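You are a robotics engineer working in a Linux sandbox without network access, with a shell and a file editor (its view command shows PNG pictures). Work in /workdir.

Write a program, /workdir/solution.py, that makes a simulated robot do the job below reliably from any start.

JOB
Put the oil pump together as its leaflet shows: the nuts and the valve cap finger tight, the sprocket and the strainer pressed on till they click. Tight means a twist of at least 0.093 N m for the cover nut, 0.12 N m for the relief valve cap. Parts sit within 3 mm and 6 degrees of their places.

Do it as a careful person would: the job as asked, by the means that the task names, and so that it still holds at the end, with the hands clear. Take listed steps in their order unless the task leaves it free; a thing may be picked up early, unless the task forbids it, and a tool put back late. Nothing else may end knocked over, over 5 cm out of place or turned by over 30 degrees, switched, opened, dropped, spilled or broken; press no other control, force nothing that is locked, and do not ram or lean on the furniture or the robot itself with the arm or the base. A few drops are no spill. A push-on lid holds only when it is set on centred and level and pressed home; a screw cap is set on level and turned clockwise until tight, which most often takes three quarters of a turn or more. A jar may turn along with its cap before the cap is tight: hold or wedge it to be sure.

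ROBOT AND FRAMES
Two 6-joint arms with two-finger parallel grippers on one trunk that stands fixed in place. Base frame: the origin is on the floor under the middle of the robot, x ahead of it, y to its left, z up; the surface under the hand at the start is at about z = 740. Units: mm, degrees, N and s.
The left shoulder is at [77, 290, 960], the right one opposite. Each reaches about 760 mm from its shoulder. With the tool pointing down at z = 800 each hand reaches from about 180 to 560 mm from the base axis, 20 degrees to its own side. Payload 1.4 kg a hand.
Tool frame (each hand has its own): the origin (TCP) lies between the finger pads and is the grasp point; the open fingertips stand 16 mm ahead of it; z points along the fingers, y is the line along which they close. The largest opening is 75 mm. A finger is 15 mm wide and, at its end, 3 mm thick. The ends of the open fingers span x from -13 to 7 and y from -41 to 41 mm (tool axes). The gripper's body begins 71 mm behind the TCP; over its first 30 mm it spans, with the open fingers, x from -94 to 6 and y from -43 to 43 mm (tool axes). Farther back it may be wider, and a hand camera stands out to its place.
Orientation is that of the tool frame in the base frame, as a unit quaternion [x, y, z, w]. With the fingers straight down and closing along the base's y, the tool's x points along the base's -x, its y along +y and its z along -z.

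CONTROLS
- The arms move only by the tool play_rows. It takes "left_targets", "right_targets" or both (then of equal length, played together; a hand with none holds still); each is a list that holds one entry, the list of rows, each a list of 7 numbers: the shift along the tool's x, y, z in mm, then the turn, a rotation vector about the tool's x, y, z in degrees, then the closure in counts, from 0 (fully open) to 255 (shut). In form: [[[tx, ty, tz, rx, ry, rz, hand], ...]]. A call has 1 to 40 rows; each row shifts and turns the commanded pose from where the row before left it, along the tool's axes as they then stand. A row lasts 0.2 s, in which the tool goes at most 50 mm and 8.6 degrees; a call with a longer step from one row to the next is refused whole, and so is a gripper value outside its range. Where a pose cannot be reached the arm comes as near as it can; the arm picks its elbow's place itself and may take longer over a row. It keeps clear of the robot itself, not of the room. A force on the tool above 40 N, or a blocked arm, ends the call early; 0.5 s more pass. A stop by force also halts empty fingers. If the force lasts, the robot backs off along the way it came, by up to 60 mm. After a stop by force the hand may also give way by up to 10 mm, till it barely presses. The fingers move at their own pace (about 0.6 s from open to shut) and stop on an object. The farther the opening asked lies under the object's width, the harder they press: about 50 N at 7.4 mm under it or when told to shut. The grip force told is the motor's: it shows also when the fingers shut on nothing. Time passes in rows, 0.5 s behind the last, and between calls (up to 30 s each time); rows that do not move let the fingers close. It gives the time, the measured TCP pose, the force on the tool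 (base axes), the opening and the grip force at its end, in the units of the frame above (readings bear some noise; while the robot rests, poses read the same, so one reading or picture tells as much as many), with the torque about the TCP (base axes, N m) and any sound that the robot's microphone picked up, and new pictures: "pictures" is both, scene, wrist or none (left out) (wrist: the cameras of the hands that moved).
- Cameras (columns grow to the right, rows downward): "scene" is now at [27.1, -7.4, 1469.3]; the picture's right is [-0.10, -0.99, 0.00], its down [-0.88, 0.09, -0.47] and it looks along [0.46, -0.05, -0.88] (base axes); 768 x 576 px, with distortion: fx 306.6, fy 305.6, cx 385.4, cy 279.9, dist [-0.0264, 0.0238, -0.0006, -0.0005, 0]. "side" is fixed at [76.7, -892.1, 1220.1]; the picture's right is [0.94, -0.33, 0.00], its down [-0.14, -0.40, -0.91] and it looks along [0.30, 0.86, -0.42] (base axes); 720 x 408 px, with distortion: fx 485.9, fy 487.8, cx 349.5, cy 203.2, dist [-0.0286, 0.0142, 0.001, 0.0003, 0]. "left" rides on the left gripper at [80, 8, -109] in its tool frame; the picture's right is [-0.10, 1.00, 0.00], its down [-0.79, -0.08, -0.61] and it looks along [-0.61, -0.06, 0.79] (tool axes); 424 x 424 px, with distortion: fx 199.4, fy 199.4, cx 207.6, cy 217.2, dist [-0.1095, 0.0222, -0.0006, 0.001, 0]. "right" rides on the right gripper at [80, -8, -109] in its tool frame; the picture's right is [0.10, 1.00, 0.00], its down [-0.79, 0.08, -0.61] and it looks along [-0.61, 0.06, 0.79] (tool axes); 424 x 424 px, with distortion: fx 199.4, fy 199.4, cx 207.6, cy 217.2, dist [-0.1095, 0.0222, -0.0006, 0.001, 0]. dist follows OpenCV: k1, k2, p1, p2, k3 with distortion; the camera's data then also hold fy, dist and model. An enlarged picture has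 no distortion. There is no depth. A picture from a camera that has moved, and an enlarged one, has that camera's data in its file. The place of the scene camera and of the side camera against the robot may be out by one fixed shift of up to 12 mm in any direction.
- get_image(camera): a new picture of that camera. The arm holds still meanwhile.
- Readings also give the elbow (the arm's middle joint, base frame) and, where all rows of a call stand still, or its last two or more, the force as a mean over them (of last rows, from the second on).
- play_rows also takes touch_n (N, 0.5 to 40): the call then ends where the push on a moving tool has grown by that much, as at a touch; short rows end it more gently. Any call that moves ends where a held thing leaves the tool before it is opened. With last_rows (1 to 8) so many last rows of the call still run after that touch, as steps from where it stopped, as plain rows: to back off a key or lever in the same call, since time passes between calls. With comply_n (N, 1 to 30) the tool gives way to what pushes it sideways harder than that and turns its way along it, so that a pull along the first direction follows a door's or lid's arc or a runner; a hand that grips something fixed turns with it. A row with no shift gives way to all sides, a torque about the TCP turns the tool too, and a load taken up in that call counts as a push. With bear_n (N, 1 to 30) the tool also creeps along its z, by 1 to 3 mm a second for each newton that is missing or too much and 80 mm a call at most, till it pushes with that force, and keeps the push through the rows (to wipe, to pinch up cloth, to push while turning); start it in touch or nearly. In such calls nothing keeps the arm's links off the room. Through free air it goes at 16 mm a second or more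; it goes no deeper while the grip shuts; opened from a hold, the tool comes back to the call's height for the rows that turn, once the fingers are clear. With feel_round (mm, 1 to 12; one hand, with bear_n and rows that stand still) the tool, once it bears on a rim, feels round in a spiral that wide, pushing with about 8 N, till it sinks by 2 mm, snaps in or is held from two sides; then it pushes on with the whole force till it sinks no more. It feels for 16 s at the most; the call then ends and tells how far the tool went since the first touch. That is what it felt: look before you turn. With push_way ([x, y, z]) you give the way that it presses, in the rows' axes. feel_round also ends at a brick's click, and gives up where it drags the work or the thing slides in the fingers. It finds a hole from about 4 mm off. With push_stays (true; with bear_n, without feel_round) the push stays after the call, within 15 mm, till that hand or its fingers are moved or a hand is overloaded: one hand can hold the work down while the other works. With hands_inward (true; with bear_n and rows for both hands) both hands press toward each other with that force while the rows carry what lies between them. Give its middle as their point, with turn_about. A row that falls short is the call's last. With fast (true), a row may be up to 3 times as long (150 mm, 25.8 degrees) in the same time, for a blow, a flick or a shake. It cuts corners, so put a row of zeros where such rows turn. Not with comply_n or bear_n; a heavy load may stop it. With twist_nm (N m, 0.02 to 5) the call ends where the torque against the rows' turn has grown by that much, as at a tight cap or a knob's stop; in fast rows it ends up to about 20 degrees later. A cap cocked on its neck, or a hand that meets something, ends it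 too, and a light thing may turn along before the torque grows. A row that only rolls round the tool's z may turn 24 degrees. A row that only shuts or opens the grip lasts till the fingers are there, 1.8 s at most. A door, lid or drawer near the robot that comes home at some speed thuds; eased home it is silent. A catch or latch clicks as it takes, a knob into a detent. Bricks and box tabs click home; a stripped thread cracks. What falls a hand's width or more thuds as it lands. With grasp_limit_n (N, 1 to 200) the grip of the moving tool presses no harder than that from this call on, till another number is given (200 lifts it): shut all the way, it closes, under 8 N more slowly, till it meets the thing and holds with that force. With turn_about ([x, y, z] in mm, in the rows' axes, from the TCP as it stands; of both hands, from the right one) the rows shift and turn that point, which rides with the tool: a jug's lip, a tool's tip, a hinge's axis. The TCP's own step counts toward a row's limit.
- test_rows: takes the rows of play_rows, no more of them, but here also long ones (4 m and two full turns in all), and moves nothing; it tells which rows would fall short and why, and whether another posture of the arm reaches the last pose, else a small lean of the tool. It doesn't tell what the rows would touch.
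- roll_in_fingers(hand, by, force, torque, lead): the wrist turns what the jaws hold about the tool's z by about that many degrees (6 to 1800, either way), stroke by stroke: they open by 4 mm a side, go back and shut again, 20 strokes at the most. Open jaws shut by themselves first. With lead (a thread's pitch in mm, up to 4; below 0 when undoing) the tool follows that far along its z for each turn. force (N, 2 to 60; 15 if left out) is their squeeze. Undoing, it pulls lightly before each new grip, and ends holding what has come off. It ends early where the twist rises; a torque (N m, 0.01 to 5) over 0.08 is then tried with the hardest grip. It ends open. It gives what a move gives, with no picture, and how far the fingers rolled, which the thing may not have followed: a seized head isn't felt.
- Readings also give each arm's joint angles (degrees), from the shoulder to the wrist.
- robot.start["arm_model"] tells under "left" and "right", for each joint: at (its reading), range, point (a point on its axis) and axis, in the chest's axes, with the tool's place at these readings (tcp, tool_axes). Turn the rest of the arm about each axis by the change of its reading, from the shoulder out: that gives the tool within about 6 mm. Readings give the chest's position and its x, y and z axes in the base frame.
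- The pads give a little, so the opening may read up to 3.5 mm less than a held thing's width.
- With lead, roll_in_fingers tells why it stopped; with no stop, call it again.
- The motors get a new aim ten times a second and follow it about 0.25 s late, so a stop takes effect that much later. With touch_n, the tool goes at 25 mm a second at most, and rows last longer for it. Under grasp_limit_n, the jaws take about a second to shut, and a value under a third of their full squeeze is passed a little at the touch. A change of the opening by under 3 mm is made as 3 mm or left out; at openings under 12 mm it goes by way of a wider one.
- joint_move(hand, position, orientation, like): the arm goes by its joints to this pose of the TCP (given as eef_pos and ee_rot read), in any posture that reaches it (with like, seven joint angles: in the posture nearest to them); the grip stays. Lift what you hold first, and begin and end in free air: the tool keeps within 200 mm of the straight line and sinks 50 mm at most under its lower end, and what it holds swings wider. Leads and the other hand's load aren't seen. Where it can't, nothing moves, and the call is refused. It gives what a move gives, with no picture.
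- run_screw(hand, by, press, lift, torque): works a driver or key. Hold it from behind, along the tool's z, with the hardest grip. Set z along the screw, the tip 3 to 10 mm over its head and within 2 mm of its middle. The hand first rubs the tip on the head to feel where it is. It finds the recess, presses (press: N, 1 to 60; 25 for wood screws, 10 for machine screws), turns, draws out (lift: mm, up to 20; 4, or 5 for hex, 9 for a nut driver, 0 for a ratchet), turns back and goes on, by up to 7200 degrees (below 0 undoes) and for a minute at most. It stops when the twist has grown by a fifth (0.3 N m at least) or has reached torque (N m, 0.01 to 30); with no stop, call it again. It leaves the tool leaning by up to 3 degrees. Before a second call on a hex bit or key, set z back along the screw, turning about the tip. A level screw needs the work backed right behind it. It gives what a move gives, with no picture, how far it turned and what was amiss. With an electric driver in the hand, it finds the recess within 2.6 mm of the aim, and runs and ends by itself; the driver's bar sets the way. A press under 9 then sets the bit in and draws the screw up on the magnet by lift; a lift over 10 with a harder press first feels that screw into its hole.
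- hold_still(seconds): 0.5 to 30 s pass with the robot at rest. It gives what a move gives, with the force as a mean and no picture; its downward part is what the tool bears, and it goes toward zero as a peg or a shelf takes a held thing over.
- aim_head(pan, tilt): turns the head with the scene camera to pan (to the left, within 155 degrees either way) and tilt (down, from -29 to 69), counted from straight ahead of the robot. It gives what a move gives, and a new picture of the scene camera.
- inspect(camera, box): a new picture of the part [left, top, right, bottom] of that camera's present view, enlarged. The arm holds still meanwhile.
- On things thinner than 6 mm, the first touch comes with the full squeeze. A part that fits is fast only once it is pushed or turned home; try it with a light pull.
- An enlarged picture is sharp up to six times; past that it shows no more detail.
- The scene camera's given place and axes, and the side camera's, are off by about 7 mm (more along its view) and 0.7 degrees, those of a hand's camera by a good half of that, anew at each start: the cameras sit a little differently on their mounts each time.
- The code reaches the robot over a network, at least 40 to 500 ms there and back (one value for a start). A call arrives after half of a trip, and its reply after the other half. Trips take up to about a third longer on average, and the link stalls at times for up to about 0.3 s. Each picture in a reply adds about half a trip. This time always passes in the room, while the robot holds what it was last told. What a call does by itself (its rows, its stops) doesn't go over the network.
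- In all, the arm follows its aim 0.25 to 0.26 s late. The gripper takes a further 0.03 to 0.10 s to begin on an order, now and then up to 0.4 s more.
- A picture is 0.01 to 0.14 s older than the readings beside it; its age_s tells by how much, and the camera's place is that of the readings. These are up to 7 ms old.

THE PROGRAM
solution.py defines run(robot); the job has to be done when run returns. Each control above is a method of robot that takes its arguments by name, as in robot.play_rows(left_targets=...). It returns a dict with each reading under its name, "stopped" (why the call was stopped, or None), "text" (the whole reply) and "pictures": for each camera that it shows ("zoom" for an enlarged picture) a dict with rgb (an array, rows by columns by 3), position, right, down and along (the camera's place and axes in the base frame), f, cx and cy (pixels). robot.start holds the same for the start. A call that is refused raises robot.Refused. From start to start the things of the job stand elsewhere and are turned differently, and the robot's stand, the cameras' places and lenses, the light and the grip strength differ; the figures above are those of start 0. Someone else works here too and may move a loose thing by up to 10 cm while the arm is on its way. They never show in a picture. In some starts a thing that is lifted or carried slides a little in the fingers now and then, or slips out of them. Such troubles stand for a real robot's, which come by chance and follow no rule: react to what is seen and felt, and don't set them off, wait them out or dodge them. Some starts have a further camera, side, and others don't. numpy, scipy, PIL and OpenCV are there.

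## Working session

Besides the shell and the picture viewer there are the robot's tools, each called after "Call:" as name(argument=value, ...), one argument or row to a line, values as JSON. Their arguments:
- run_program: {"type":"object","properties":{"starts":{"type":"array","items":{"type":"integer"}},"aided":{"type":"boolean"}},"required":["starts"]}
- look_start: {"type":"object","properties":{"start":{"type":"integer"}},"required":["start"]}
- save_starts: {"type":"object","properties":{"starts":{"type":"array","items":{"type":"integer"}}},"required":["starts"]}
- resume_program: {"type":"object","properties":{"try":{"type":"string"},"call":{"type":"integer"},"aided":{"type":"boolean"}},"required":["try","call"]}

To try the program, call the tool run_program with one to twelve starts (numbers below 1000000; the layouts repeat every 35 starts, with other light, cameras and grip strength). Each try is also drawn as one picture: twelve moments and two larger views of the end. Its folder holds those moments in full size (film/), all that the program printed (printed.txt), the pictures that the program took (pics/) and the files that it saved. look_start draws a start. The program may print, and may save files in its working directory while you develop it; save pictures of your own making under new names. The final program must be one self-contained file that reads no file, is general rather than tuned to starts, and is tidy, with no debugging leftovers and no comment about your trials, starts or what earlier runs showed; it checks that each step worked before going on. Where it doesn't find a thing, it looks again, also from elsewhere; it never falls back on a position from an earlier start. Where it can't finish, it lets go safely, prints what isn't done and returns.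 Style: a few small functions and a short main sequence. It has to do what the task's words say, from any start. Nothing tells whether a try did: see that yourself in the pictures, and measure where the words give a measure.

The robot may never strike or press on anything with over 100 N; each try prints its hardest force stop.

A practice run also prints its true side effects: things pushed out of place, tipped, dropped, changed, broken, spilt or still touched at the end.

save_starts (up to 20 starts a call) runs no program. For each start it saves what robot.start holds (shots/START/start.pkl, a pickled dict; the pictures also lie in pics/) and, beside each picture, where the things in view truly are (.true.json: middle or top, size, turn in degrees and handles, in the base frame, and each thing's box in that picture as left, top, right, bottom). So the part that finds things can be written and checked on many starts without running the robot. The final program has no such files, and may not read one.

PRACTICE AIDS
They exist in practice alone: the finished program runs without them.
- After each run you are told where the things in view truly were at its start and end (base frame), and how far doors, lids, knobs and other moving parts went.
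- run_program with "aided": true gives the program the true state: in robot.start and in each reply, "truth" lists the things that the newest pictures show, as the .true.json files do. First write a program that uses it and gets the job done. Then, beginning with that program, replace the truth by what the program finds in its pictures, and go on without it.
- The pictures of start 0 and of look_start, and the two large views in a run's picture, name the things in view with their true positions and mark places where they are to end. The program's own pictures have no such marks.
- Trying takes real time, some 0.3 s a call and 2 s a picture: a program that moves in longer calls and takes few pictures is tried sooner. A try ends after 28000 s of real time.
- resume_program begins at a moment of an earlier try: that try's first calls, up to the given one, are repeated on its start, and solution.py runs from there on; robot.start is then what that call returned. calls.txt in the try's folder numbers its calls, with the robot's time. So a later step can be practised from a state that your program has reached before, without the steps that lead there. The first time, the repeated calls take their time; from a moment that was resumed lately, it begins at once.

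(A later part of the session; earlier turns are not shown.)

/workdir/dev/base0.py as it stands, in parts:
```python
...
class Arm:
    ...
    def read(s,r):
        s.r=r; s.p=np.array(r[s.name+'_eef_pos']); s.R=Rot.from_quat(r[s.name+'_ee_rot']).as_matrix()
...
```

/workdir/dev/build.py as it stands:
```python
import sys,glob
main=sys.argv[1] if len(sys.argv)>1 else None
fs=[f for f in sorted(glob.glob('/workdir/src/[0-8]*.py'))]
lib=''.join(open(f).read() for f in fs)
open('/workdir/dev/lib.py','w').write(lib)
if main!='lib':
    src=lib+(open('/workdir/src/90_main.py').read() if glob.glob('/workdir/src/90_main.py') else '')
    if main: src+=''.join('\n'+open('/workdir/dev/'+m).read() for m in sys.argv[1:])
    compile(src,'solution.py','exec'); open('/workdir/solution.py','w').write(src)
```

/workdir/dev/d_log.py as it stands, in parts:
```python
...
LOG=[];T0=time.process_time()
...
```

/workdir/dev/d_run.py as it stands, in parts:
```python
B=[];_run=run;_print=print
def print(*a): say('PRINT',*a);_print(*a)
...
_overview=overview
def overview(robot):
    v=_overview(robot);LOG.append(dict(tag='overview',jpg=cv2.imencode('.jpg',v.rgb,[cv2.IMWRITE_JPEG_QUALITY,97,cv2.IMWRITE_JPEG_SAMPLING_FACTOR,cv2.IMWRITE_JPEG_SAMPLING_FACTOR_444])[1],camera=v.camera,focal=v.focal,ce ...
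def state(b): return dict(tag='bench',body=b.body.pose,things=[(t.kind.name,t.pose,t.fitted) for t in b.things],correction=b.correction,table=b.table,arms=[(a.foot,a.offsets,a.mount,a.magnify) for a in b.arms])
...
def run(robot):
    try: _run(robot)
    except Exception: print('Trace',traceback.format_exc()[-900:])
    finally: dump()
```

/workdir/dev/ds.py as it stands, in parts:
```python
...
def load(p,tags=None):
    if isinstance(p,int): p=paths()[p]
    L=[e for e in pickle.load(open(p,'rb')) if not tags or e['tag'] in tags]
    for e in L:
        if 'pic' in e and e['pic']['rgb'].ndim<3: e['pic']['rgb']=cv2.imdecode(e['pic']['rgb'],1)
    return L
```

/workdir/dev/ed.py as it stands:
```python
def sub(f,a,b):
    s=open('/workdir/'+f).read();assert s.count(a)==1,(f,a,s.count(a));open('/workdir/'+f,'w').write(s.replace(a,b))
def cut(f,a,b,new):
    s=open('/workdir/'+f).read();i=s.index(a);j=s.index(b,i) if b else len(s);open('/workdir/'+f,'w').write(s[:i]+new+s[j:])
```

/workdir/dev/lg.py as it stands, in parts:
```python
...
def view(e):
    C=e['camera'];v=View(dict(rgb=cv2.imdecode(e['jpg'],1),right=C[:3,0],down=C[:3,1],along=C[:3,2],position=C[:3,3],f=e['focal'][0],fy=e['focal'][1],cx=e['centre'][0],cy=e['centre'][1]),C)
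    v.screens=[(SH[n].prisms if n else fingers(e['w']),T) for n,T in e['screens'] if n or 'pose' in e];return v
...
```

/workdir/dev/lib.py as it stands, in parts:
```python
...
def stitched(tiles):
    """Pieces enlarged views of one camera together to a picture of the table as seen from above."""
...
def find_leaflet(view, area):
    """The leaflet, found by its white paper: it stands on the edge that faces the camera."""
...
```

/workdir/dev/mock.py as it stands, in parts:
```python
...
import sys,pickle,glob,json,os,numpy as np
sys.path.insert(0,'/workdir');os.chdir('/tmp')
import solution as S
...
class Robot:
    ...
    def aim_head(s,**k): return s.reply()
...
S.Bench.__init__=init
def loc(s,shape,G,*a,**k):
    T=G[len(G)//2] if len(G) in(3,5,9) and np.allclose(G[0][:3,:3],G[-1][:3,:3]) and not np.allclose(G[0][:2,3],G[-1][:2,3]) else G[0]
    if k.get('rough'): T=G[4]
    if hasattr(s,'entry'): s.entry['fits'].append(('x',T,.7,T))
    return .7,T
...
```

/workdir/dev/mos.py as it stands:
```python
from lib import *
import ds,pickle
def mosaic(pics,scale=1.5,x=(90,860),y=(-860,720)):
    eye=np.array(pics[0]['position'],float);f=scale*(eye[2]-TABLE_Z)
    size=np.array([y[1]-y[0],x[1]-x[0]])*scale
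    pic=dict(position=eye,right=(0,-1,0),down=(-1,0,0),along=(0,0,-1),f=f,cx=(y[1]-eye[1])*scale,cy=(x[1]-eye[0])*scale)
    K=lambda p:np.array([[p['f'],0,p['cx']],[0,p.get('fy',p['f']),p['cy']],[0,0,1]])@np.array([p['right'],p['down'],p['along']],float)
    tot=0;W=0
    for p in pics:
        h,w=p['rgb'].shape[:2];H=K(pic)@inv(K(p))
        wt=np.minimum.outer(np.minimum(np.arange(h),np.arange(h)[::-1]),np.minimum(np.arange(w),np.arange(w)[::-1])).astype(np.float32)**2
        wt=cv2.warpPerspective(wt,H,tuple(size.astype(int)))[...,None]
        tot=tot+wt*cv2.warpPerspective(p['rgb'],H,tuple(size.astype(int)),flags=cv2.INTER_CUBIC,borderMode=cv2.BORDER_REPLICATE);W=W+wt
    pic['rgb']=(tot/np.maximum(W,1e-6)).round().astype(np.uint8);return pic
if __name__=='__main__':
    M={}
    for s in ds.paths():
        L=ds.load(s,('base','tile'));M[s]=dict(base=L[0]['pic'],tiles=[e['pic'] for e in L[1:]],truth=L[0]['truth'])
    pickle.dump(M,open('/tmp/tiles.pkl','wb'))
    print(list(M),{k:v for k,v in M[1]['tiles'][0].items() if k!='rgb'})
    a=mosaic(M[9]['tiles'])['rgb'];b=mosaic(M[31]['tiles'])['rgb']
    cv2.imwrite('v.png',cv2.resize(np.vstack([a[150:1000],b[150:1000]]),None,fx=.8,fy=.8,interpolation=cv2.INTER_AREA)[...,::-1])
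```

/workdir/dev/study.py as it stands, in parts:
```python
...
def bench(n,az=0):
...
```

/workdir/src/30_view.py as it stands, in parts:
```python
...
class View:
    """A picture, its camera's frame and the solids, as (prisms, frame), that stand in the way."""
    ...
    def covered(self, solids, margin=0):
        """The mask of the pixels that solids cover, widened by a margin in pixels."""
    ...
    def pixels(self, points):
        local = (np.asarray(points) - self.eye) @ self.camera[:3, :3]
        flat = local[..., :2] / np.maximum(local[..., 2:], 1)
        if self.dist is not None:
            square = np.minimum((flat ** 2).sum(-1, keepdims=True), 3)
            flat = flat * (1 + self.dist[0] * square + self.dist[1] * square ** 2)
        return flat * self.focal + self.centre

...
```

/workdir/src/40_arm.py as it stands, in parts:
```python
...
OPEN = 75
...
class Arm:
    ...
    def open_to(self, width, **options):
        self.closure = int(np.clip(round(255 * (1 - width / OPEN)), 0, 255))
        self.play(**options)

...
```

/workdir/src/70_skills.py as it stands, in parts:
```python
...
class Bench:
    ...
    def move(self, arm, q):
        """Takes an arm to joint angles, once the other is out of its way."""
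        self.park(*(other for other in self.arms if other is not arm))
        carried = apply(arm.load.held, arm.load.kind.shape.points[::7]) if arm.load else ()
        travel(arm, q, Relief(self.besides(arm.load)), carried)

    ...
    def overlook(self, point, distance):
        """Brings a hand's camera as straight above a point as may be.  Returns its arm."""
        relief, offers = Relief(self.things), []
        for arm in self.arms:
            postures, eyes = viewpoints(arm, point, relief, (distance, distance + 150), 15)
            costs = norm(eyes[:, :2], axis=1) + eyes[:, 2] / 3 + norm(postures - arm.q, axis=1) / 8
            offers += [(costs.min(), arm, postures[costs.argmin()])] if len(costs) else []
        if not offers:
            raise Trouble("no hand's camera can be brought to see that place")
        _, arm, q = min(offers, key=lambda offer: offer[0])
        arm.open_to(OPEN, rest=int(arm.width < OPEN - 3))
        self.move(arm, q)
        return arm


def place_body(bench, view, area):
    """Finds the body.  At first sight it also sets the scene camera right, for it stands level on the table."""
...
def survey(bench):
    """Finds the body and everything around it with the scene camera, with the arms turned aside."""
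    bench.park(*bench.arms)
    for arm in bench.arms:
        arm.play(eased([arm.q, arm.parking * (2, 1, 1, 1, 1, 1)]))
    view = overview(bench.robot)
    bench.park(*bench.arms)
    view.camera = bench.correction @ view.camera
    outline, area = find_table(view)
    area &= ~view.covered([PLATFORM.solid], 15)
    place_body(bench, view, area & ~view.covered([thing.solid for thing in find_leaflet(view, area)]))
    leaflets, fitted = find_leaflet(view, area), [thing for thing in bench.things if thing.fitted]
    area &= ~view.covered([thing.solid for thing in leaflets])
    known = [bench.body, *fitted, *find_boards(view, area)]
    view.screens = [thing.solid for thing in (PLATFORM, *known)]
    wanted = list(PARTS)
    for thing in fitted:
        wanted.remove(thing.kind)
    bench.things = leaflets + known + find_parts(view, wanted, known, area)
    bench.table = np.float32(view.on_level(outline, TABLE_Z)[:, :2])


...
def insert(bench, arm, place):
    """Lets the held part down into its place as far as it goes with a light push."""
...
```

```bash
cd /workdir/dev; export OPENBLAS_NUM_THREADS=1; python3 - <<'E'
from ed import *
sub('src/70_skills.py','''        arm.open_to(OPEN, rest=int(arm.width < OPEN - 3))
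        self.move(arm, q)
''','''        self.move(arm, q)
        if arm.closure:
            arm.open_to(OPEN)
''')
sub('src/70_skills.py','''    place_body(bench, view, area & ~view.covered([thing.solid for thing in find_leaflet(view, area)]))
    leaflets, fitted = find_leaflet(view, area), [thing for thing in bench.things if thing.fitted]
    area &= ~view.covered([thing.solid for thing in leaflets])
''','''    leaflets, fitted = find_leaflet(view, area), [thing for thing in bench.things if thing.fitted]
    area &= ~view.covered([thing.solid for thing in leaflets])
    place_body(bench, view, area)
''')
s=open('mock.py').read()
i=s.index("def loc(s")
s=s[:i]+'''import ds
TILES=pickle.load(open('/tmp/tiles.pkl','rb'));N=[0]
S.overview=lambda robot:S.stitched([S.View(p) for p in TILES[N[0]]['tiles']])
_loc,_fit,_rec=S.View.locate,S.View.fit,S.recognise
def loc(s,shape,G,*a,**k):
    if not hasattr(s,'entry'): return _loc(s,shape,G,*a,**k)
    T=G[len(G)//2] if len(G) in(3,5,9) and np.allclose(G[0][:3,:3],G[-1][:3,:3]) and not np.allclose(G[0][:2,3],G[-1][:2,3]) else G[0]
    if k.get('rough'): T=G[4]
    s.entry['fits'].append(('x',T,.7,T));return .7,T
S.View.locate=loc
S.View.fit=lambda s,shape,T,*a,**k:(.7,T) if hasattr(s,'entry') else _fit(s,shape,T,*a,**k)
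def rec(v,kind,px,*a):
    if not hasattr(v,'entry'): return _rec(v,kind,px,*a)
    return 1,min((t for t in B[0].things if t.kind is kind),key=lambda t:np.linalg.norm(v.pixels(t.middle)-px)).pose
S.recognise=rec
_in=S.in_bore;S.in_bore=lambda *a:_in(*a) or True
_press=S.press;S.press=lambda *a:_press(*a) or True
if __name__=='__main__':
    for n in sys.argv[1:]:
        N[0]=int(n);S.LOG.clear();r=Robot(n);S.run(r);print('start',n,'time',round(r.t),'looks',r.looks)
        for e in S.LOG:
            if e['tag']=='say' and os.environ.get('V') and e['text'][0]!=' ': print('  ',e['text'])
'''
s=s.replace("os.chdir('/tmp')","sys.path.insert(0,'/workdir/dev');os.chdir('/tmp')")
open('mock.py','w').write(s)
E
python3 build.py d_log.py d_run.py; cat study2.py; V=1 timeout 550 python3 mock.py 0 2>&1 | cut -c1-220
```

```text
from study import *
def places():
    return [Place(DRIVE,DRIVE_X,0,16.2,41.3,16.2),Place(IDLER,IDLER_X,0,26.3,51.3,40,45),Place(COVER,0,0,52,99.5,52,360),*[Place(NUT,*s,59.8,68.2,67,lead=1.25) for s in STUDS],
     Place(PLUNGER,VALVE_X,0,16,72,62),Place(SPRING,VALVE_X,0,38,71,58),Place(CAP,VALVE_X,0,65.6,72,70.5,lead=1.5),Place(SPROCKET,DRIVE_X,0,82,99.5,94,clicks=True),Place(STRAINER,SOCKET_X,0,36,52,46,clicks=True)]
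for n in map(int,sys.argv[2:]):
    b=bench(n,int(sys.argv[1]));out=[]
    for place in places():
        t=next((t for t in b.things if t.kind is place.kind and not t.fitted),None)
        if t is None: out.append('-');continue
        goals=np.array([b.body.pose@place.at(place.release,yaw) for yaw in np.arange(0,360,place.period or 10)])
        rise=max(place.mouth,DECK_Z)+20-place.release;t0=time.time()
        try: x,f=plan(b.arms,t,goals,b.besides(t),rise,(0,-40,-80) if place.lead else (0,));r=f"{x.cost:.0f}{'' if f else '*'}"
        except Trouble:
            rel=Relief(b.besides(t));c=min(effort(a,t.pose@grasps(t),t.kind.grip[2],rel).min() for a in b.arms)
            r=f"NO[{t.kind.name} take {c:.0f} at {t.pose[:2,3].round()} tilt {tilt_of(t.pose):.0f}]"
        t.pose=b.body.pose@place.at(place.home);t.fitted=True
        if place.lead:
            try: r+=f"/{stroke_range(b,t,place)[2]}"
            except Trouble: r+='/NO'
        out.append(r+(f"({time.time()-t0:.0f}s)" if time.time()-t0>5 else ''))
    print(n,b.body.pose[:2,3].round(),' '.join(out),flush=True)
Attempt 1 at the nut: the nut is not home.
The oil pump is assembled.
cpu 92 calls 705 looks 227
start 0 time 1842 looks 227
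   survey 11 parts ['strainer 74']
   left cal [0. 0. 0. 0. 0. 0. 0. 0.] foot [0. 0. 0.] off [0. 0. 0. 0. 0. 0.] mag 1.0000
   right cal [0. 0. 0. 0. 0. 0. 0. 0.] foot [0. 0. 0.] off [0. 0. 0. 0. 0. 0.] mag 1.0000
   >> drive gear t 110.4
   plan drive gear left final=True cost 4.8 lean 31>31 q [-3. 53. 66. 30.  4.  7.] [-37.  40.  85.  23.   0.   1.] 0.0s
   >> idler gear t 159.09999999999994
   plan idler gear left final=True cost 3.3 lean 24>24 q [ 14.  29. 120.  15. -18. -48.] [-36.  57.  59.  40.   6.  13.] 0.0s
   >> cover t 202.99999999999986
   plan cover left final=True cost 3.7 lean 16>16 q [-14.  25. 132.  28.  15. -69.] [-47.  54.  65.  57. -15. 107.] 0.0s
   >> nut t 262.0999999999998
   plan nut right final=True cost 3.9 lean 24>24 q [  9.  20. 137.  25. -24. -96.] [ 27.  54.  60.  47. -15. -38.] 0.1s
   >> nut t 570.0000000000009
   plan nut right final=True cost 3.3 lean 24>24 q [ -6.  23. 134.   5. -16. -41.] [ 37.  52.  65.  45. -15. -38.] 0.1s
   PRINT Attempt 1 at the nut: the nut is not home.
   survey 11 parts ['strainer 74']
   >> nut t 991.7000000000045
   >> nut t 1043.5000000000045
   plan nut right final=True cost 1.5 lean 8>8 q [ 20.  20. 138.  22.  -8. -85.] [ 39.  51.  65.  58.  -5. -38.] 0.1s
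   >> plunger t 1261.400000000003
   plan plunger right final=True cost 4.1 lean 24>24 q [-20.  44.  94.  18.   1.   3.] [25. 58. 54. 45.  1.  2.] 0.0s
   >> spring t 1311.1000000000026
   plan spring right final=True cost 4.3 lean 24>24 q [ 44.  33. 113.  18. -18. -45.] [24. 58. 54. 45. -1. -3.] 0.1s
   >> valve cap t 1361.2000000000023
   plan valve cap right final=True cost 5.6 lean 31>31 q [-19.  14. 148.  -7.  20.  37.] [ 20.  56.  56.  46. -22. -42.] 0.1s
   >> sprocket t 1697.299999999997
   plan sprocket left final=True cost 2.9 lean 16>16 q [ 13.  34. 120.  33.  14. -63.] [-47.  56.  56.  65. -16. 101.] 0.1s
   >> strainer t 1750.2999999999968
   plan strainer right final=True cost 6.6 lean 37>37 q [  9.  43. 100.   1. -12. -16.] [ 26.  51.  75.  53. -37.  90.] 0.0s
   PRINT The oil pump is assembled.
```

```bash
cd /workdir/dev; python3 - <<'E'
from ed import *
sub('dev/d_run.py',"v=_overview(robot);LOG.append(dict(tag='overview',","tr=robot.aim_head(pan=0,tilt=60).get('truth');v=_overview(robot);LOG.append(dict(tag='overview',truth=tr,")
E
python3 build.py d_log.py d_run.py
```

```text
(no output)
```

Call:
run_program(
  starts=[35,36,37,38,39,40,41,43,45,46,47,49],
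  aided=true,
)

```text
start 35: the program ran to its end; ended at 1619 s after 921 calls; force stops 0; side effects: none; picture: runs/018_start35/film.png
truly, at the start (base frame, mm): oil pump body middle [487.0, -41.0, 776.0], turned -34.0 degrees; drive gear middle [630.0, 237.0, 782.0], turned 123.0 degrees; idler gear middle [416.0, 391.0, 753.0], turned -116.0 degrees; pump cover middle [265.0, 141.0, 755.0], turned 175.0 degrees; relief plunger middle [500.0, -483.0, 751.0], turned -18.0 degrees; relief spring middle [326.0, -28.0, 754.0], turned 151.0 degrees; cover nut middle [305.0, -247.0, 746.0], turned 133.0 degrees; cover nut middle [379.0, -333.0, 746.0], turned 5.0 degrees; cover nut middle [420.0, -456.0, 746.0], turned 2.0 degrees; drive sprocket middle [359.0, 264.0, 750.0], turned -179.0 degrees; relief valve cap middle [314.0, -443.0, 749.0], turned 179.0 degrees; pickup strainer middle [577.0, -209.0, 757.0], turned 86.0 degrees; gear board middle [487.0, 260.0, 749.0], turned -90.0 degrees; valve board middle [477.0, -320.0, 752.0], turned -90.0 degrees
truly, at the end (base frame, mm): oil pump body middle [487.0, -41.0, 776.0], turned -34.0 degrees; drive gear middle [474.0, -33.0, 798.0], turned 96.0 degrees; idler gear middle [501.0, -50.0, 779.0], turned -97.0 degrees; pump cover middle [487.0, -42.0, 807.0], turned -34.0 degrees; relief plunger middle [565.0, -93.0, 767.0], turned 14.0 degrees; relief spring middle [565.0, -93.0, 792.0], turned 70.0 degrees; cover nut middle [526.0, -67.0, 806.0], turned 76.0 degrees; cover nut middle [466.0, 9.0, 806.0], turned 29.0 degrees; cover nut middle [432.0, -40.0, 806.0], turned 86.0 degrees; drive sprocket middle [474.0, -33.0, 833.0], turned 118.0 degrees; relief valve cap middle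 [565.0, -94.0, 816.0], turned -53.0 degrees; pickup strainer middle [411.0, 10.0, 806.0], turned 170.0 degrees; valve board middle [477.0, -320.0, 752.0], turned -90.0 degrees; gear board middle [487.0, 260.0, 749.0], turned -90.0 degrees
truly, parts that move: brake pad box right front ear turns from 90 (shut) to 0 (open) degrees: -0 at the start, -0 to -0 on the way, -0 at the end; brake pad box inner wall turns from 90 (shut) to 0 (open) degrees: 0 at the start, 0 to 0 on the way, 0 at the end; brake pad box wall top turns from 90 (shut) to 0 (open) degrees: -0 at the start, -0 to -0 on the way, -0 at the end; brake pad box right side turns from 90 (shut) to 0 (open) degrees: 0 at the start, 0 to 0 on the way, 0 at the end
Attempt 1 at the spring: the right arm cannot reach that far.
The oil pump is assembled.
cpu 89 calls 697 looks 202

start 36: the program did not end by itself; ended at 26 s after 18 calls; force stops 0; side effects: none; picture: runs/018_start36/film.png
truly, at the start (base frame, mm): oil pump body middle [484.0, -22.0, 776.0], turned -88.0 degrees; drive gear middle [682.0, 306.0, 782.0], turned -144.0 degrees; idler gear middle [299.0, 303.0, 753.0], turned -85.0 degrees; pump cover middle [291.0, 98.0, 755.0], turned -107.0 degrees; relief plunger middle [351.0, -145.0, 751.0], turned 111.0 degrees; relief spring middle [319.0, -96.0, 754.0], turned 35.0 degrees; cover nut middle [357.0, -33.0, 746.0], turned 51.0 degrees; cover nut middle [605.0, -490.0, 746.0], turned 54.0 degrees; cover nut middle [309.0, -45.0, 746.0], turned -83.0 degrees; drive sprocket middle [535.0, 230.0, 759.0], turned 137.0 degrees; relief valve cap middle [535.0, -360.0, 749.0], turned -29.0 degrees; pickup strainer middle [267.0, -391.0, 757.0], turned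 -98.0 degrees; gear board middle [439.0, 308.0, 749.0], turned -71.0 degrees; valve board middle [477.0, -320.0, 752.0], turned -90.0 degrees
truly, at the end (base frame, mm): oil pump body middle [484.0, -22.0, 776.0], turned -88.0 degrees; drive gear middle [682.0, 306.0, 782.0], turned -144.0 degrees; idler gear middle [299.0, 303.0, 753.0], turned -85.0 degrees; pump cover middle [291.0, 98.0, 755.0], turned -107.0 degrees; relief plunger middle [351.0, -145.0, 751.0], turned 111.0 degrees; relief spring middle [319.0, -96.0, 754.0], turned 35.0 degrees; cover nut middle [357.0, -33.0, 746.0], turned 51.0 degrees; cover nut middle [605.0, -490.0, 746.0], turned 54.0 degrees; cover nut middle [309.0, -45.0, 746.0], turned -83.0 degrees; drive sprocket middle [535.0, 230.0, 759.0], turned 137.0 degrees; relief valve cap middle [535.0, -360.0, 749.0], turned -29.0 degrees; pickup strainer middle [267.0, -391.0, 757.0], turned -98.0 degrees; gear board middle [439.0, 308.0, 749.0], turned -71.0 degrees; valve board middle [477.0, -320.0, 752.0], turned -90.0 degrees
truly, parts that move: brake pad box right front ear turns from 90 (shut) to 0 (open) degrees: -0 at the start, -0 to -0 on the way, -0 at the end; brake pad box inner wall turns from 90 (shut) to 0 (open) degrees: 0 at the start, 0 to 0 on the way, 0 at the end

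start 37: the program ran to its end; ended at 503 s after 191 calls; force stops 0; side effects: none; picture: runs/018_start37/film.png
truly, at the start (base frame, mm): oil pump body middle [552.0, 43.0, 776.0], turned -84.0 degrees; drive gear middle [433.0, 513.0, 755.0], turned -168.0 degrees; idler gear middle [416.0, 343.0, 753.0], turned 30.0 degrees; pump cover middle [381.0, 238.0, 755.0], turned 86.0 degrees; relief plunger middle [400.0, -403.0, 751.0], turned 104.0 degrees; relief spring middle [566.0, -139.0, 754.0], turned -59.0 degrees; cover nut middle [379.0, 107.0, 746.0], turned -180.0 degrees; cover nut middle [667.0, -262.0, 746.0], turned -47.0 degrees; cover nut middle [456.0, -279.0, 746.0], turned 92.0 degrees; drive sprocket middle [403.0, 33.0, 750.0], turned -112.0 degrees; relief valve cap middle [359.0, -285.0, 749.0], turned -81.0 degrees; pickup strainer middle [365.0, -140.0, 757.0], turned 89.0 degrees; gear board middle [493.0, 307.0, 749.0], turned -86.0 degrees; valve board middle [527.0, -270.0, 752.0], turned -90.0 degrees
truly, at the end (base frame, mm): oil pump body middle [552.0, 43.0, 776.0], turned -84.0 degrees; drive gear middle [433.0, 513.0, 755.0], turned -168.0 degrees; idler gear middle [416.0, 343.0, 753.0], turned 30.0 degrees; pump cover middle [381.0, 238.0, 755.0], turned 86.0 degrees; relief plunger middle [400.0, -403.0, 751.0], turned 104.0 degrees; relief spring middle [566.0, -139.0, 754.0], turned -59.0 degrees; cover nut middle [379.0, 107.0, 746.0], turned -180.0 degrees; cover nut middle [667.0, -262.0, 746.0], turned -47.0 degrees; cover nut middle [456.0, -279.0, 746.0], turned 92.0 degrees; drive sprocket middle [403.0, 33.0, 750.0], turned -112.0 degrees; relief valve cap middle [359.0, -285.0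, 749.0], turned -81.0 degrees; pickup strainer middle [365.0, -140.0, 757.0], turned 89.0 degrees; brake pad box right front ear middle [-74.0, -567.0, 741.0], turned to -0.0 degrees (shut 90.0, open 0.0); gear board middle [493.0, 307.0, 749.0], turned -86.0 degrees; brake pad box inner wall middle [-26.0, -680.0, 741.0], turned to 0.0 degrees (shut 90.0, open 0.0)
truly, parts that move: brake pad box right front ear turns from 90 (shut) to 0 (open) degrees: -0 at the start, -0 to -0 on the way, -0 at the end; brake pad box right side turns from 90 (shut) to 0 (open) degrees: 0 at the start, 0 to 0 on the way, 0 at the end; brake pad box front wall turns from 90 (shut) to 0 (open) degrees: -0 at the start, -0 to -0 on the way, -0 at the end; brake pad box wall top turns from 90 (shut) to 0 (open) degrees: -0 at the start, -0 to -0 on the way, -0 at the end; brake pad box inner wall turns from 90 (shut) to 0 (open) degrees: 0 at the start, 0 to 0 on the way, 0 at the end
Attempt 1 at the drive gear: the drive gear is not where it was.
Attempt 2 at the drive gear: the left arm did not arrive: stopped in row 34 (left hand): the arm was blocked (forearm on something outside); the commanded pose is now the measured one.
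Attempt 3 at the drive gear: the left arm did not arrive: stopped in row 34 (left hand): the arm was blocked (forearm on something outside); the commanded pose is now the measured one.
Attempt 4 at the drive gear: the drive gear is not where it was.
Attempt 5 at the drive gear: the left arm did not arrive: stopped in row 34 (left hand): the arm was blocked (forearm on something outside); the commanded pose is now the measured one.
Attempt 6 at the drive gear: the left arm did not arrive: stopped in row 34 (left hand): the arm was blocked (forearm on something outside); the commanded pose is now the measured one.
Not done: drive gear, idler gear, cover, nut, nut, nut, plunger, spring, valve cap, sprocket, strainer.
cpu 196 calls 95 looks 26

start 38: the program did not end by itself; ended at 27 s after 18 calls; force stops 0; side effects: none; picture: runs/018_start38/film.png
truly, at the start (base frame, mm): oil pump body middle [289.0, 322.0, 776.0], turned -78.0 degrees; drive gear middle [301.0, -21.0, 782.0], turned -26.0 degrees; idler gear middle [417.0, 57.0, 753.0], turned -99.0 degrees; pump cover middle [254.0, 98.0, 755.0], turned -72.0 degrees; relief plunger middle [319.0, -389.0, 751.0], turned 2.0 degrees; relief spring middle [333.0, -357.0, 754.0], turned -179.0 degrees; cover nut middle [458.0, 61.0, 746.0], turned -131.0 degrees; cover nut middle [314.0, -462.0, 746.0], turned 24.0 degrees; cover nut middle [215.0, -193.0, 746.0], turned 167.0 degrees; drive sprocket middle [528.0, 348.0, 750.0], turned -57.0 degrees; relief valve cap middle [257.0, -107.0, 749.0], turned 175.0 degrees; pickup strainer middle [302.0, -269.0, 757.0], turned 162.0 degrees; gear board middle [437.0, 310.0, 749.0], turned -90.0 degrees; valve board middle [427.0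, -270.0, 752.0], turned -90.0 degrees
truly, at the end (base frame, mm): oil pump body middle [289.0, 322.0, 776.0], turned -78.0 degrees; drive gear middle [301.0, -21.0, 782.0], turned -26.0 degrees; idler gear middle [417.0, 57.0, 753.0], turned -99.0 degrees; pump cover middle [254.0, 98.0, 755.0], turned -72.0 degrees; relief plunger middle [319.0, -389.0, 751.0], turned 2.0 degrees; relief spring middle [333.0, -357.0, 754.0], turned -179.0 degrees; cover nut middle [458.0, 61.0, 746.0], turned -131.0 degrees; cover nut middle [314.0, -462.0, 746.0], turned 24.0 degrees; cover nut middle [215.0, -193.0, 746.0], turned 167.0 degrees; drive sprocket middle [528.0, 348.0, 750.0], turned -57.0 degrees; relief valve cap middle [257.0, -107.0, 749.0], turned 175.0 degrees; pickup strainer middle [302.0, -269.0, 757.0], turned 162.0 degrees; valve board middle [427.0, -270.0, 752.0], turned -90.0 degrees; gear board middle [437.0, 310.0, 749.0], turned -90.0 degrees
truly, parts that move: brake pad box right front ear turns from 90 (shut) to 0 (open) degrees: -0 at the start, -0 to -0 on the way, -0 at the end; brake pad box inner wall turns from 90 (shut) to 0 (open) degrees: 0 at the start, 0 to 0 on the way, 0 at the end; brake pad box wall top turns from 90 (shut) to 0 (open) degrees: -0 at the start, -0 to -0 on the way, -0 at the end

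start 39: the program did not end by itself; ended at 30 s after 18 calls; force stops 0; side effects: none; picture: runs/018_start39/film.png
truly, at the start (base frame, mm): oil pump body middle [525.0, -72.0, 776.0], turned 3.0 degrees; drive gear middle [380.0, 396.0, 782.0], turned 127.0 degrees; idler gear middle [530.0, 111.0, 753.0], turned 87.0 degrees; pump cover middle [381.0, 166.0, 755.0], turned 10.0 degrees; relief plunger middle [401.0, 82.0, 751.0], turned -10.0 degrees; relief spring middle [416.0, -216.0, 754.0], turned 135.0 degrees; cover nut middle [291.0, 18.0, 746.0], turned -96.0 degrees; cover nut middle [465.0, -305.0, 746.0], turned 138.0 degrees; cover nut middle [277.0, -57.0, 746.0], turned 62.0 degrees; drive sprocket middle [627.0, 159.0, 750.0], turned -56.0 degrees; relief valve cap middle [425.0, -346.0, 749.0], turned 95.0 degrees; pickup strainer middle [356.0, -219.0, 757.0], turned -37.0 degrees; gear board middle [537.0, 310.0, 749.0], turned -90.0 degrees; valve board middle [527.0, -270.0, 752.0], turned -90.0 degrees
truly, at the end (base frame, mm): oil pump body middle [525.0, -72.0, 776.0], turned 3.0 degrees; drive gear middle [380.0, 396.0, 782.0], turned 127.0 degrees; idler gear middle [530.0, 111.0, 753.0], turned 87.0 degrees; pump cover middle [381.0, 166.0, 755.0], turned 10.0 degrees; relief plunger middle [401.0, 82.0, 751.0], turned -10.0 degrees; relief spring middle [416.0, -216.0, 754.0], turned 135.0 degrees; cover nut middle [291.0, 18.0, 746.0], turned -96.0 degrees; cover nut middle [465.0, -305.0, 746.0], turned 138.0 degrees; cover nut middle [277.0, -57.0, 746.0], turned 62.0 degrees; drive sprocket middle [627.0, 159.0, 750.0], turned -56.0 degrees; relief valve cap middle [425.0, -346.0, 749.0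], turned 95.0 degrees; pickup strainer middle [356.0, -219.0, 757.0], turned -37.0 degrees; brake pad box right front ear middle [-74.0, -567.0, 741.0], turned to -0.0 degrees (shut 90.0, open 0.0); brake pad box inner wall middle [-26.0, -680.0, 741.0], turned to 0.0 degrees (shut 90.0, open 0.0)
truly, parts that move: brake pad box right front ear turns from 90 (shut) to 0 (open) degrees: -0 at the start, -0 to -0 on the way, -0 at the end; brake pad box inner wall turns from 90 (shut) to 0 (open) degrees: 0 at the start, 0 to 0 on the way, 0 at the end; brake pad box front wall turns from 90 (shut) to 0 (open) degrees: -0 at the start, -0 to -0 on the way, -0 at the end

start 40: the program did not end by itself; ended at 25 s after 18 calls; force stops 0; side effects: none; picture: runs/018_start40/film.png
truly, at the start (base frame, mm): oil pump body middle [453.0, 38.0, 776.0], turned -11.0 degrees; drive gear middle [375.0, 432.0, 782.0], turned -75.0 degrees; idler gear middle [521.0, 393.0, 753.0], turned 174.0 degrees; pump cover middle [315.0, 307.0, 755.0], turned -101.0 degrees; relief plunger middle [296.0, -132.0, 751.0], turned -136.0 degrees; relief spring middle [408.0, -101.0, 754.0], turned -168.0 degrees; cover nut middle [246.0, -212.0, 746.0], turned -11.0 degrees; cover nut middle [398.0, -168.0, 746.0], turned 100.0 degrees; cover nut middle [405.0, -217.0, 746.0], turned 14.0 degrees; drive sprocket middle [441.0, 201.0, 750.0], turned 81.0 degrees; relief valve cap middle [557.0, -237.0, 749.0], turned -45.0 degrees; pickup strainer middle [326.0, -204.0, 757.0], turned 149.0 degrees; gear board middle [495.0, 266.0, 749.0], turned -70.0 degrees; valve board middle [477.0, -270.0, 752.0], turned -90.0 degrees
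truly, at the end (base frame, mm): oil pump body middle [453.0, 38.0, 776.0], turned -11.0 degrees; drive gear middle [375.0, 432.0, 782.0], turned -75.0 degrees; idler gear middle [521.0, 393.0, 753.0], turned 174.0 degrees; pump cover middle [315.0, 307.0, 755.0], turned -101.0 degrees; relief plunger middle [296.0, -132.0, 751.0], turned -136.0 degrees; relief spring middle [408.0, -101.0, 754.0], turned -168.0 degrees; cover nut middle [246.0, -212.0, 746.0], turned -11.0 degrees; cover nut middle [398.0, -168.0, 746.0], turned 100.0 degrees; cover nut middle [405.0, -217.0, 746.0], turned 14.0 degrees; drive sprocket middle [441.0, 201.0, 750.0], turned 81.0 degrees; relief valve cap middle [557.0, -237.0, 749.0], turned -45.0 degrees; pickup strainer middle [326.0, -204.0, 757.0], turned 149.0 degrees; valve board middle [477.0, -270.0, 752.0], turned -90.0 degrees; brake pad box right front ear middle [-123.0, -567.0, 741.0], turned to -0.0 degrees (shut 90.0, open 0.0)
truly, parts that move: brake pad box right front ear turns from 90 (shut) to 0 (open) degrees: -0 at the start, -0 to -0 on the way, -0 at the end; brake pad box inner wall turns from 90 (shut) to 0 (open) degrees: 0 at the start, 0 to 0 on the way, 0 at the end; brake pad box wall top turns from 90 (shut) to 0 (open) degrees: -0 at the start, -0 to -0 on the way, -0 at the end; brake pad box front wall turns from 90 (shut) to 0 (open) degrees: -0 at the start, -0 to -0 on the way, -0 at the end

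start 41: the program did not end by itself; ended at 21 s after 18 calls; force stops 0; side effects: none; picture: runs/018_start41/film.png
truly, at the start (base frame, mm): oil pump body middle [459.0, 90.0, 776.0], turned -90.0 degrees; drive gear middle [379.0, 377.0, 782.0], turned 106.0 degrees; idler gear middle [451.0, 509.0, 753.0], turned 157.0 degrees; pump cover middle [236.0, 50.0, 755.0], turned 70.0 degrees; relief plunger middle [364.0, -362.0, 751.0], turned 167.0 degrees; relief spring middle [253.0, -337.0, 754.0], turned -56.0 degrees; cover nut middle [388.0, -74.0, 746.0], turned 13.0 degrees; cover nut middle [529.0, -135.0, 746.0], turned -111.0 degrees; cover nut middle [502.0, -70.0, 746.0], turned 77.0 degrees; drive sprocket middle [459.0, 375.0, 768.0], turned -87.0 degrees; relief valve cap middle [364.0, -280.0, 749.0], turned 65.0 degrees; pickup strainer middle [243.0, -125.0, 757.0], turned -40.0 degrees; valve board middle [427.0, -220.0, 752.0], turned -90.0 degrees; gear board middle [493.0, 352.0, 749.0], turned -100.0 degrees
truly, at the end (base frame, mm): oil pump body middle [459.0, 90.0, 776.0], turned -90.0 degrees; drive gear middle [379.0, 377.0, 782.0], turned 106.0 degrees; idler gear middle [451.0, 509.0, 753.0], turned 157.0 degrees; pump cover middle [236.0, 50.0, 755.0], turned 70.0 degrees; relief plunger middle [364.0, -362.0, 751.0], turned 167.0 degrees; relief spring middle [253.0, -337.0, 754.0], turned -56.0 degrees; cover nut middle [388.0, -74.0, 746.0], turned 13.0 degrees; cover nut middle [529.0, -135.0, 746.0], turned -111.0 degrees; cover nut middle [502.0, -70.0, 746.0], turned 77.0 degrees; drive sprocket middle [459.0, 375.0, 768.0], turned -87.0 degrees; relief valve cap middle [364.0, -280.0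, 749.0], turned 65.0 degrees; pickup strainer middle [243.0, -125.0, 757.0], turned -40.0 degrees; valve board middle [427.0, -220.0, 752.0], turned -90.0 degrees; gear board middle [493.0, 352.0, 749.0], turned -100.0 degrees
truly, parts that move: brake pad box right front ear turns from 90 (shut) to 0 (open) degrees: -0 at the start, -0 to -0 on the way, -0 at the end; brake pad box inner wall turns from 90 (shut) to 0 (open) degrees: 0 at the start, 0 to 0 on the way, 0 at the end; brake pad box wall top turns from 90 (shut) to 0 (open) degrees: -0 at the start, -0 to -0 on the way, -0 at the end; brake pad box front wall turns from 90 (shut) to 0 (open) degrees: -0 at the start, -0 to -0 on the way, -0 at the end

start 43: the program ran to its end; ended at 1662 s after 802 calls; force stops 0; side effects: none; picture: runs/018_start43/film.png
truly, at the start (base frame, mm): oil pump body middle [402.0, 15.0, 776.0], turned -159.0 degrees; drive gear middle [255.0, 308.0, 782.0], turned -55.0 degrees; idler gear middle [335.0, 221.0, 753.0], turned 18.0 degrees; pump cover middle [215.0, 196.0, 755.0], turned 176.0 degrees; relief plunger middle [315.0, -332.0, 748.0], turned -92.0 degrees; relief spring middle [289.0, -199.0, 754.0], turned -145.0 degrees; cover nut middle [227.0, -92.0, 746.0], turned -60.0 degrees; cover nut middle [566.0, -65.0, 746.0], turned 155.0 degrees; cover nut middle [349.0, -192.0, 746.0], turned -25.0 degrees; drive sprocket middle [396.0, 404.0, 750.0], turned 29.0 degrees; relief valve cap middle [222.0, -372.0, 749.0], turned -174.0 degrees; pickup strainer middle [424.0, -166.0, 757.0], turned 63.0 degrees; valve board middle [383.0, -359.0, 752.0], turned -81.0 degrees; gear board middle [424.0, 256.0, 749.0], turned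 -88.0 degrees
truly, at the end (base frame, mm): oil pump body middle [402.0, 15.0, 776.0], turned -159.0 degrees; drive gear middle [416.0, 20.0, 798.0], turned 101.0 degrees; idler gear middle [387.0, 9.0, 779.0], turned -36.0 degrees; pump cover middle [401.0, 15.0, 807.0], turned -159.0 degrees; relief plunger middle [314.0, -19.0, 767.0], turned -76.0 degrees; relief spring middle [314.0, -20.0, 792.0], turned 19.0 degrees; cover nut middle [456.0, 3.0, 806.0], turned 13.0 degrees; cover nut middle [358.0, -2.0, 806.0], turned -149.0 degrees; cover nut middle [434.0, 59.0, 806.0], turned -29.0 degrees; drive sprocket middle [416.0, 20.0, 833.0], turned -61.0 degrees; relief valve cap middle [314.0, -19.0, 816.0], turned -79.0 degrees; pickup strainer middle [488.0, 48.0, 806.0], turned -162.0 degrees; valve board middle [383.0, -359.0, 752.0], turned -81.0 degrees; gear board middle [424.0, 256.0, 749.0], turned -88.0 degrees
truly, parts that move: brake pad box right front ear turns from 90 (shut) to 0 (open) degrees: -0 at the start, -0 to -0 on the way, -0 at the end
The oil pump is assembled.
cpu 59 calls 612 looks 180

start 45: the program ran to its end; ended at 831 s after 337 calls; force stops 0; side effects: none; picture: runs/018_start45/film.png
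truly, at the start (base frame, mm): oil pump body middle [536.0, -79.0, 776.0], turned 0.0 degrees; drive gear middle [673.0, 479.0, 782.0], turned 14.0 degrees; idler gear middle [547.0, 118.0, 753.0], turned -132.0 degrees; pump cover middle [431.0, 133.0, 755.0], turned 85.0 degrees; relief plunger middle [686.0, -192.0, 751.0], turned -112.0 degrees; relief spring middle [426.0, -171.0, 754.0], turned -130.0 degrees; cover nut middle [366.0, -55.0, 746.0], turned -155.0 degrees; cover nut middle [608.0, -428.0, 746.0], turned 96.0 degrees; cover nut middle [415.0, -235.0, 746.0], turned -117.0 degrees; drive sprocket middle [418.0, 385.0, 750.0], turned -22.0 degrees; relief valve cap middle [508.0, -236.0, 749.0], turned 57.0 degrees; pickup strainer middle [450.0, -310.0, 757.0], turned -49.0 degrees; gear board middle [587.0, 310.0, 749.0], turned -90.0 degrees; valve board middle [577.0, -270.0, 752.0], turned -90.0 degrees; brake pad box right front ear middle [-23.0, -567.0, 741.0], turned to -0.0 degrees (shut 90.0, open 0.0); brake pad box inner wall middle [24.0, -680.0, 741.0], turned to 0.0 degrees (shut 90.0, open 0.0)
truly, at the end (base frame, mm): oil pump body middle [536.0, -79.0, 776.0], turned 0.0 degrees; drive gear middle [717.0, 491.0, 782.0], turned 11.0 degrees; idler gear middle [547.0, 118.0, 753.0], turned -132.0 degrees; pump cover middle [431.0, 133.0, 755.0], turned 85.0 degrees; relief plunger middle [686.0, -192.0, 751.0], turned -112.0 degrees; relief spring middle [426.0, -171.0, 754.0], turned -130.0 degrees; cover nut middle [366.0, -55.0, 746.0], turned -155.0 degrees; cover nut middle [608.0, -428.0, 746.0], turned 96.0 degrees; cover nut middle [415.0, -235.0, 746.0], turned -117.0 degrees; drive sprocket middle [418.0, 385.0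, 750.0], turned -22.0 degrees; relief valve cap middle [508.0, -236.0, 749.0], turned 57.0 degrees; pickup strainer middle [450.0, -310.0, 757.0], turned -49.0 degrees; brake pad box right front ear middle [-23.0, -567.0, 741.0], turned to -0.0 degrees (shut 90.0, open 0.0); brake pad box inner wall middle [24.0, -680.0, 741.0], turned to 0.0 degrees (shut 90.0, open 0.0); brake pad box wall top middle [-1.0, -680.0, 741.0], turned to -0.0 degrees (shut 90.0, open 0.0); brake pad box right side middle [-121.0, -567.0, 741.0], turned to 0.0 degrees (shut 90.0, open 0.0)
truly, parts that move: brake pad box right front ear turns from 90 (shut) to 0 (open) degrees: -0 at the start, -0 to -0 on the way, -0 at the end; brake pad box inner wall turns from 90 (shut) to 0 (open) degrees: 0 at the start, 0 to 0 on the way, 0 at the end; brake pad box front wall turns from 90 (shut) to 0 (open) degrees: -0 at the start, -0 to -0 on the way, -0 at the end; brake pad box wall top turns from 90 (shut) to 0 (open) degrees: -0 at the start, -0 to -0 on the way, -0 at the end; brake pad box right side turns from 90 (shut) to 0 (open) degrees: 0 at the start, 0 to 0 on the way, 0 at the end
Attempt 1 at the drive gear: the drive gear does not go into its place.
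Attempt 2 at the drive gear: the drive gear is not where it was.
Attempt 3 at the drive gear: the drive gear is not where it was.
Attempt 4 at the drive gear: the drive gear is not where it was.
Attempt 5 at the drive gear: the drive gear is not where it was.
Attempt 6 at the drive gear: the drive gear does not go into its place.
Not done: drive gear, idler gear, cover, nut, nut, nut, plunger, spring, valve cap, sprocket, strainer.
cpu 224 calls 211 looks 56

start 46: the program did not end by itself; ended at 27 s after 18 calls; force stops 0; side effects: none; picture: runs/018_start46/film.png
truly, at the start (base frame, mm): oil pump body middle [543.0, 48.0, 776.0], turned 91.0 degrees; drive gear middle [741.0, 294.0, 782.0], turned -156.0 degrees; idler gear middle [477.0, 435.0, 759.0], turned 106.0 degrees; pump cover middle [382.0, 166.0, 755.0], turned 95.0 degrees; relief plunger middle [390.0, 59.0, 751.0], turned 16.0 degrees; relief spring middle [391.0, -369.0, 754.0], turned -140.0 degrees; cover nut middle [375.0, -79.0, 746.0], turned 50.0 degrees; cover nut middle [489.0, -343.0, 746.0], turned 64.0 degrees; cover nut middle [361.0, -289.0, 746.0], turned -126.0 degrees; drive sprocket middle [583.0, 487.0, 759.0], turned 11.0 degrees; relief valve cap middle [429.0, -60.0, 749.0], turned 81.0 degrees; pickup strainer middle [476.0, -442.0, 757.0], turned 77.0 degrees; gear board middle [559.0, 347.0, 749.0], turned -84.0 degrees; valve board middle [577.0, -270.0, 752.0], turned -90.0 degrees; brake pad box right front ear middle [-24.0, -567.0, 741.0], turned to -0.0 degrees (shut 90.0, open 0.0)
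truly, at the end (base frame, mm): oil pump body middle [543.0, 48.0, 776.0], turned 91.0 degrees; drive gear middle [741.0, 294.0, 782.0], turned -156.0 degrees; idler gear middle [477.0, 435.0, 759.0], turned 106.0 degrees; pump cover middle [382.0, 166.0, 755.0], turned 95.0 degrees; relief plunger middle [390.0, 59.0, 751.0], turned 16.0 degrees; relief spring middle [391.0, -369.0, 754.0], turned -140.0 degrees; cover nut middle [375.0, -79.0, 746.0], turned 50.0 degrees; cover nut middle [489.0, -343.0, 746.0], turned 64.0 degrees; cover nut middle [361.0, -289.0, 746.0], turned -126.0 degrees; drive sprocket middle [583.0, 487.0, 759.0], turned 11.0 degrees; relief valve cap middle [429.0, -60.0, 749.0], turned 81.0 degrees; pickup strainer middle [476.0, -442.0, 757.0], turned 77.0 degrees; brake pad box right front ear middle [-24.0, -567.0, 741.0], turned to -0.0 degrees (shut 90.0, open 0.0); brake pad box inner wall middle [24.0, -680.0, 741.0], turned to 0.0 degrees (shut 90.0, open 0.0); brake pad box right side middle [-121.0, -567.0, 741.0], turned to 0.0 degrees (shut 90.0, open 0.0); brake pad box wall top middle [-1.0, -680.0, 741.0], turned to -0.0 degrees (shut 90.0, open 0.0)
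truly, parts that move: brake pad box right front ear turns from 90 (shut) to 0 (open) degrees: -0 at the start, -0 to -0 on the way, -0 at the end; brake pad box inner wall turns from 90 (shut) to 0 (open) degrees: 0 at the start, 0 to 0 on the way, 0 at the end; brake pad box wall top turns from 90 (shut) to 0 (open) degrees: -0 at the start, -0 to -0 on the way, -0 at the end; brake pad box right side turns from 90 (shut) to 0 (open) degrees: 0 at the start, 0 to 0 on the way, 0 at the end

start 47: the program ran to its end; ended at 1886 s after 920 calls; force stops 0; side effects: none; picture: runs/018_start47/film.png
truly, at the start (base frame, mm): oil pump body middle [401.0, -53.0, 776.0], turned 89.0 degrees; drive gear middle [528.0, 256.0, 759.0], turned -92.0 degrees; idler gear middle [570.0, -45.0, 753.0], turned 94.0 degrees; pump cover middle [426.0, 213.0, 755.0], turned 131.0 degrees; relief plunger middle [673.0, -451.0, 751.0], turned -92.0 degrees; relief spring middle [442.0, -360.0, 754.0], turned 81.0 degrees; cover nut middle [355.0, -362.0, 746.0], turned -58.0 degrees; cover nut middle [462.0, -456.0, 746.0], turned 35.0 degrees; cover nut middle [478.0, -247.0, 746.0], turned 162.0 degrees; drive sprocket middle [591.0, 371.0, 750.0], turned -3.0 degrees; relief valve cap middle [400.0, -394.0, 749.0], turned 84.0 degrees; pickup strainer middle [689.0, -110.0, 757.0], turned 28.0 degrees; valve board middle [577.0, -370.0, 752.0], turned -90.0 degrees; gear board middle [653.0, 181.0, 749.0], turned -81.0 degrees; brake pad box right front ear middle [-24.0, -667.0, 741.0], turned to -0.0 degrees (shut 90.0, open 0.0)
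truly, at the end (base frame, mm): oil pump body middle [401.0, -53.0, 776.0], turned 89.0 degrees; drive gear middle [400.0, -69.0, 798.0], turned 95.0 degrees; idler gear middle [401.0, -37.0, 779.0], turned 149.0 degrees; pump cover middle [401.0, -53.0, 807.0], turned 88.0 degrees; relief plunger middle [403.0, 41.0, 767.0], turned -58.0 degrees; relief spring middle [404.0, 42.0, 792.0], turned -46.0 degrees; cover nut middle [370.0, -98.0, 806.0], turned -21.0 degrees; cover nut middle [430.0, -100.0, 806.0], turned 77.0 degrees; cover nut middle [402.0, -6.0, 806.0], turned -152.0 degrees; drive sprocket middle [400.0, -69.0, 833.0], turned -61.0 degrees; relief valve cap middle [403.0, 41.0, 816.0], turned 148.0 degrees; pickup strainer middle [689.0, -110.0, 757.0], turned 28.0 degrees; brake pad box right front ear middle [-24.0, -667.0, 741.0], turned to -0.0 degrees (shut 90.0, open 0.0)
truly, parts that move: brake pad box right front ear turns from 90 (shut) to 0 (open) degrees: -0 at the start, -0 to -0 on the way, -0 at the end; brake pad box right side turns from 90 (shut) to 0 (open) degrees: 0 at the start, 0 to 0 on the way, 0 at the end; brake pad box inner wall turns from 90 (shut) to 0 (open) degrees: 0 at the start, 0 to 0 on the way, 0 at the end; brake pad box wall top turns from 90 (shut) to 0 (open) degrees: -0 at the start, -0 to -0 on the way, -0 at the end
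Attempt 1 at the drive gear: the drive gear is not seen in the hand.
Attempt 2 at the drive gear: the drive gear is not seen in the hand.
Attempt 1 at the sprocket: the sprocket is not where it was.
Attempt 1 at the strainer: no way was found to bring the strainer to its place.
Attempt 2 at the strainer: no way was found to bring the strainer to its place.
Attempt 3 at the strainer: no way was found to bring the strainer to its place.
Attempt 4 at the strainer: no way was found to bring the strainer to its place.
Attempt 5 at the strainer: no way was found to bring the strainer to its place.
Attempt 6 at the strainer: no way was found to bring the strainer to its place.
Not done: strainer.
cpu 156 calls 639 looks 175

start 49: the program ran to its end; ended at 1636 s after 733 calls; force stops 0; side effects: none; picture: runs/018_start49/film.png
truly, at the start (base frame, mm): oil pump body middle [545.0, 92.0, 776.0], turned -79.0 degrees; drive gear middle [374.0, 257.0, 782.0], turned 140.0 degrees; idler gear middle [498.0, 302.0, 753.0], turned 90.0 degrees; pump cover middle [279.0, 218.0, 755.0], turned -81.0 degrees; relief plunger middle [377.0, -249.0, 751.0], turned -26.0 degrees; relief spring middle [423.0, -271.0, 754.0], turned 59.0 degrees; cover nut middle [283.0, -66.0, 746.0], turned 75.0 degrees; cover nut middle [279.0, -105.0, 746.0], turned -146.0 degrees; cover nut middle [353.0, 24.0, 746.0], turned 145.0 degrees; drive sprocket middle [352.0, 460.0, 750.0], turned -96.0 degrees; relief valve cap middle [533.0, -78.0, 749.0], turned 115.0 degrees; pickup strainer middle [423.0, -375.0, 757.0], turned 47.0 degrees; valve board middle [477.0, -220.0, 752.0], turned -90.0 degrees; gear board middle [527.0, 367.0, 749.0], turned -54.0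 degrees
truly, at the end (base frame, mm): oil pump body middle [545.0, 92.0, 776.0], turned -79.0 degrees; drive gear middle [542.0, 108.0, 798.0], turned -44.0 degrees; idler gear middle [548.0, 76.0, 779.0], turned 1.0 degrees; pump cover middle [544.0, 92.0, 807.0], turned -78.0 degrees; relief plunger middle [335.0, -175.0, 751.0], turned -24.0 degrees; relief spring middle [423.0, -271.0, 754.0], turned 59.0 degrees; cover nut middle [565.0, 143.0, 806.0], turned 153.0 degrees; cover nut middle [506.0, 131.0, 806.0], turned -93.0 degrees; cover nut middle [554.0, 46.0, 806.0], turned 142.0 degrees; drive sprocket middle [352.0, 460.0, 750.0], turned -96.0 degrees; relief valve cap middle [533.0, -78.0, 749.0], turned 115.0 degrees; pickup strainer middle [423.0, -375.0, 757.0], turned 47.0 degrees; brake pad box right front ear middle [-123.0, -517.0, 741.0], turned to -0.0 degrees (shut 90.0, open 0.0); brake pad box inner wall middle [-76.0, -630.0, 741.0], turned to 0.0 degrees (shut 90.0, open 0.0); brake pad box wall top middle [-101.0, -630.0, 741.0], turned to -0.0 degrees (shut 90.0, open 0.0)
truly, parts that move: brake pad box inner wall turns from 90 (shut) to 0 (open) degrees: 0 at the start, 0 to 0 on the way, 0 at the end; brake pad box right side turns from 90 (shut) to 0 (open) degrees: 0 at the start, 0 to 0 on the way, 0 at the end; brake pad box right front ear turns from 90 (shut) to 0 (open) degrees: -0 at the start, -0 to -0 on the way, -0 at the end; brake pad box wall top turns from 90 (shut) to 0 (open) degrees: -0 at the start, -0 to -0 on the way, -0 at the end
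Attempt 1 at the nut: something is in the way of the left hand.
Attempt 1 at the plunger: the plunger is not where it was.
Attempt 2 at the plunger: the plunger is not where it was.
Attempt 3 at the plunger: the plunger is not where it was.
Attempt 4 at the plunger: the plunger is not where it was.
Attempt 5 at the plunger: the plunger is not where it was.
Attempt 6 at the plunger: the plunger is not where it was.
Not done: plunger, spring, valve cap, sprocket, strainer.
cpu 162 calls 517 looks 134
```

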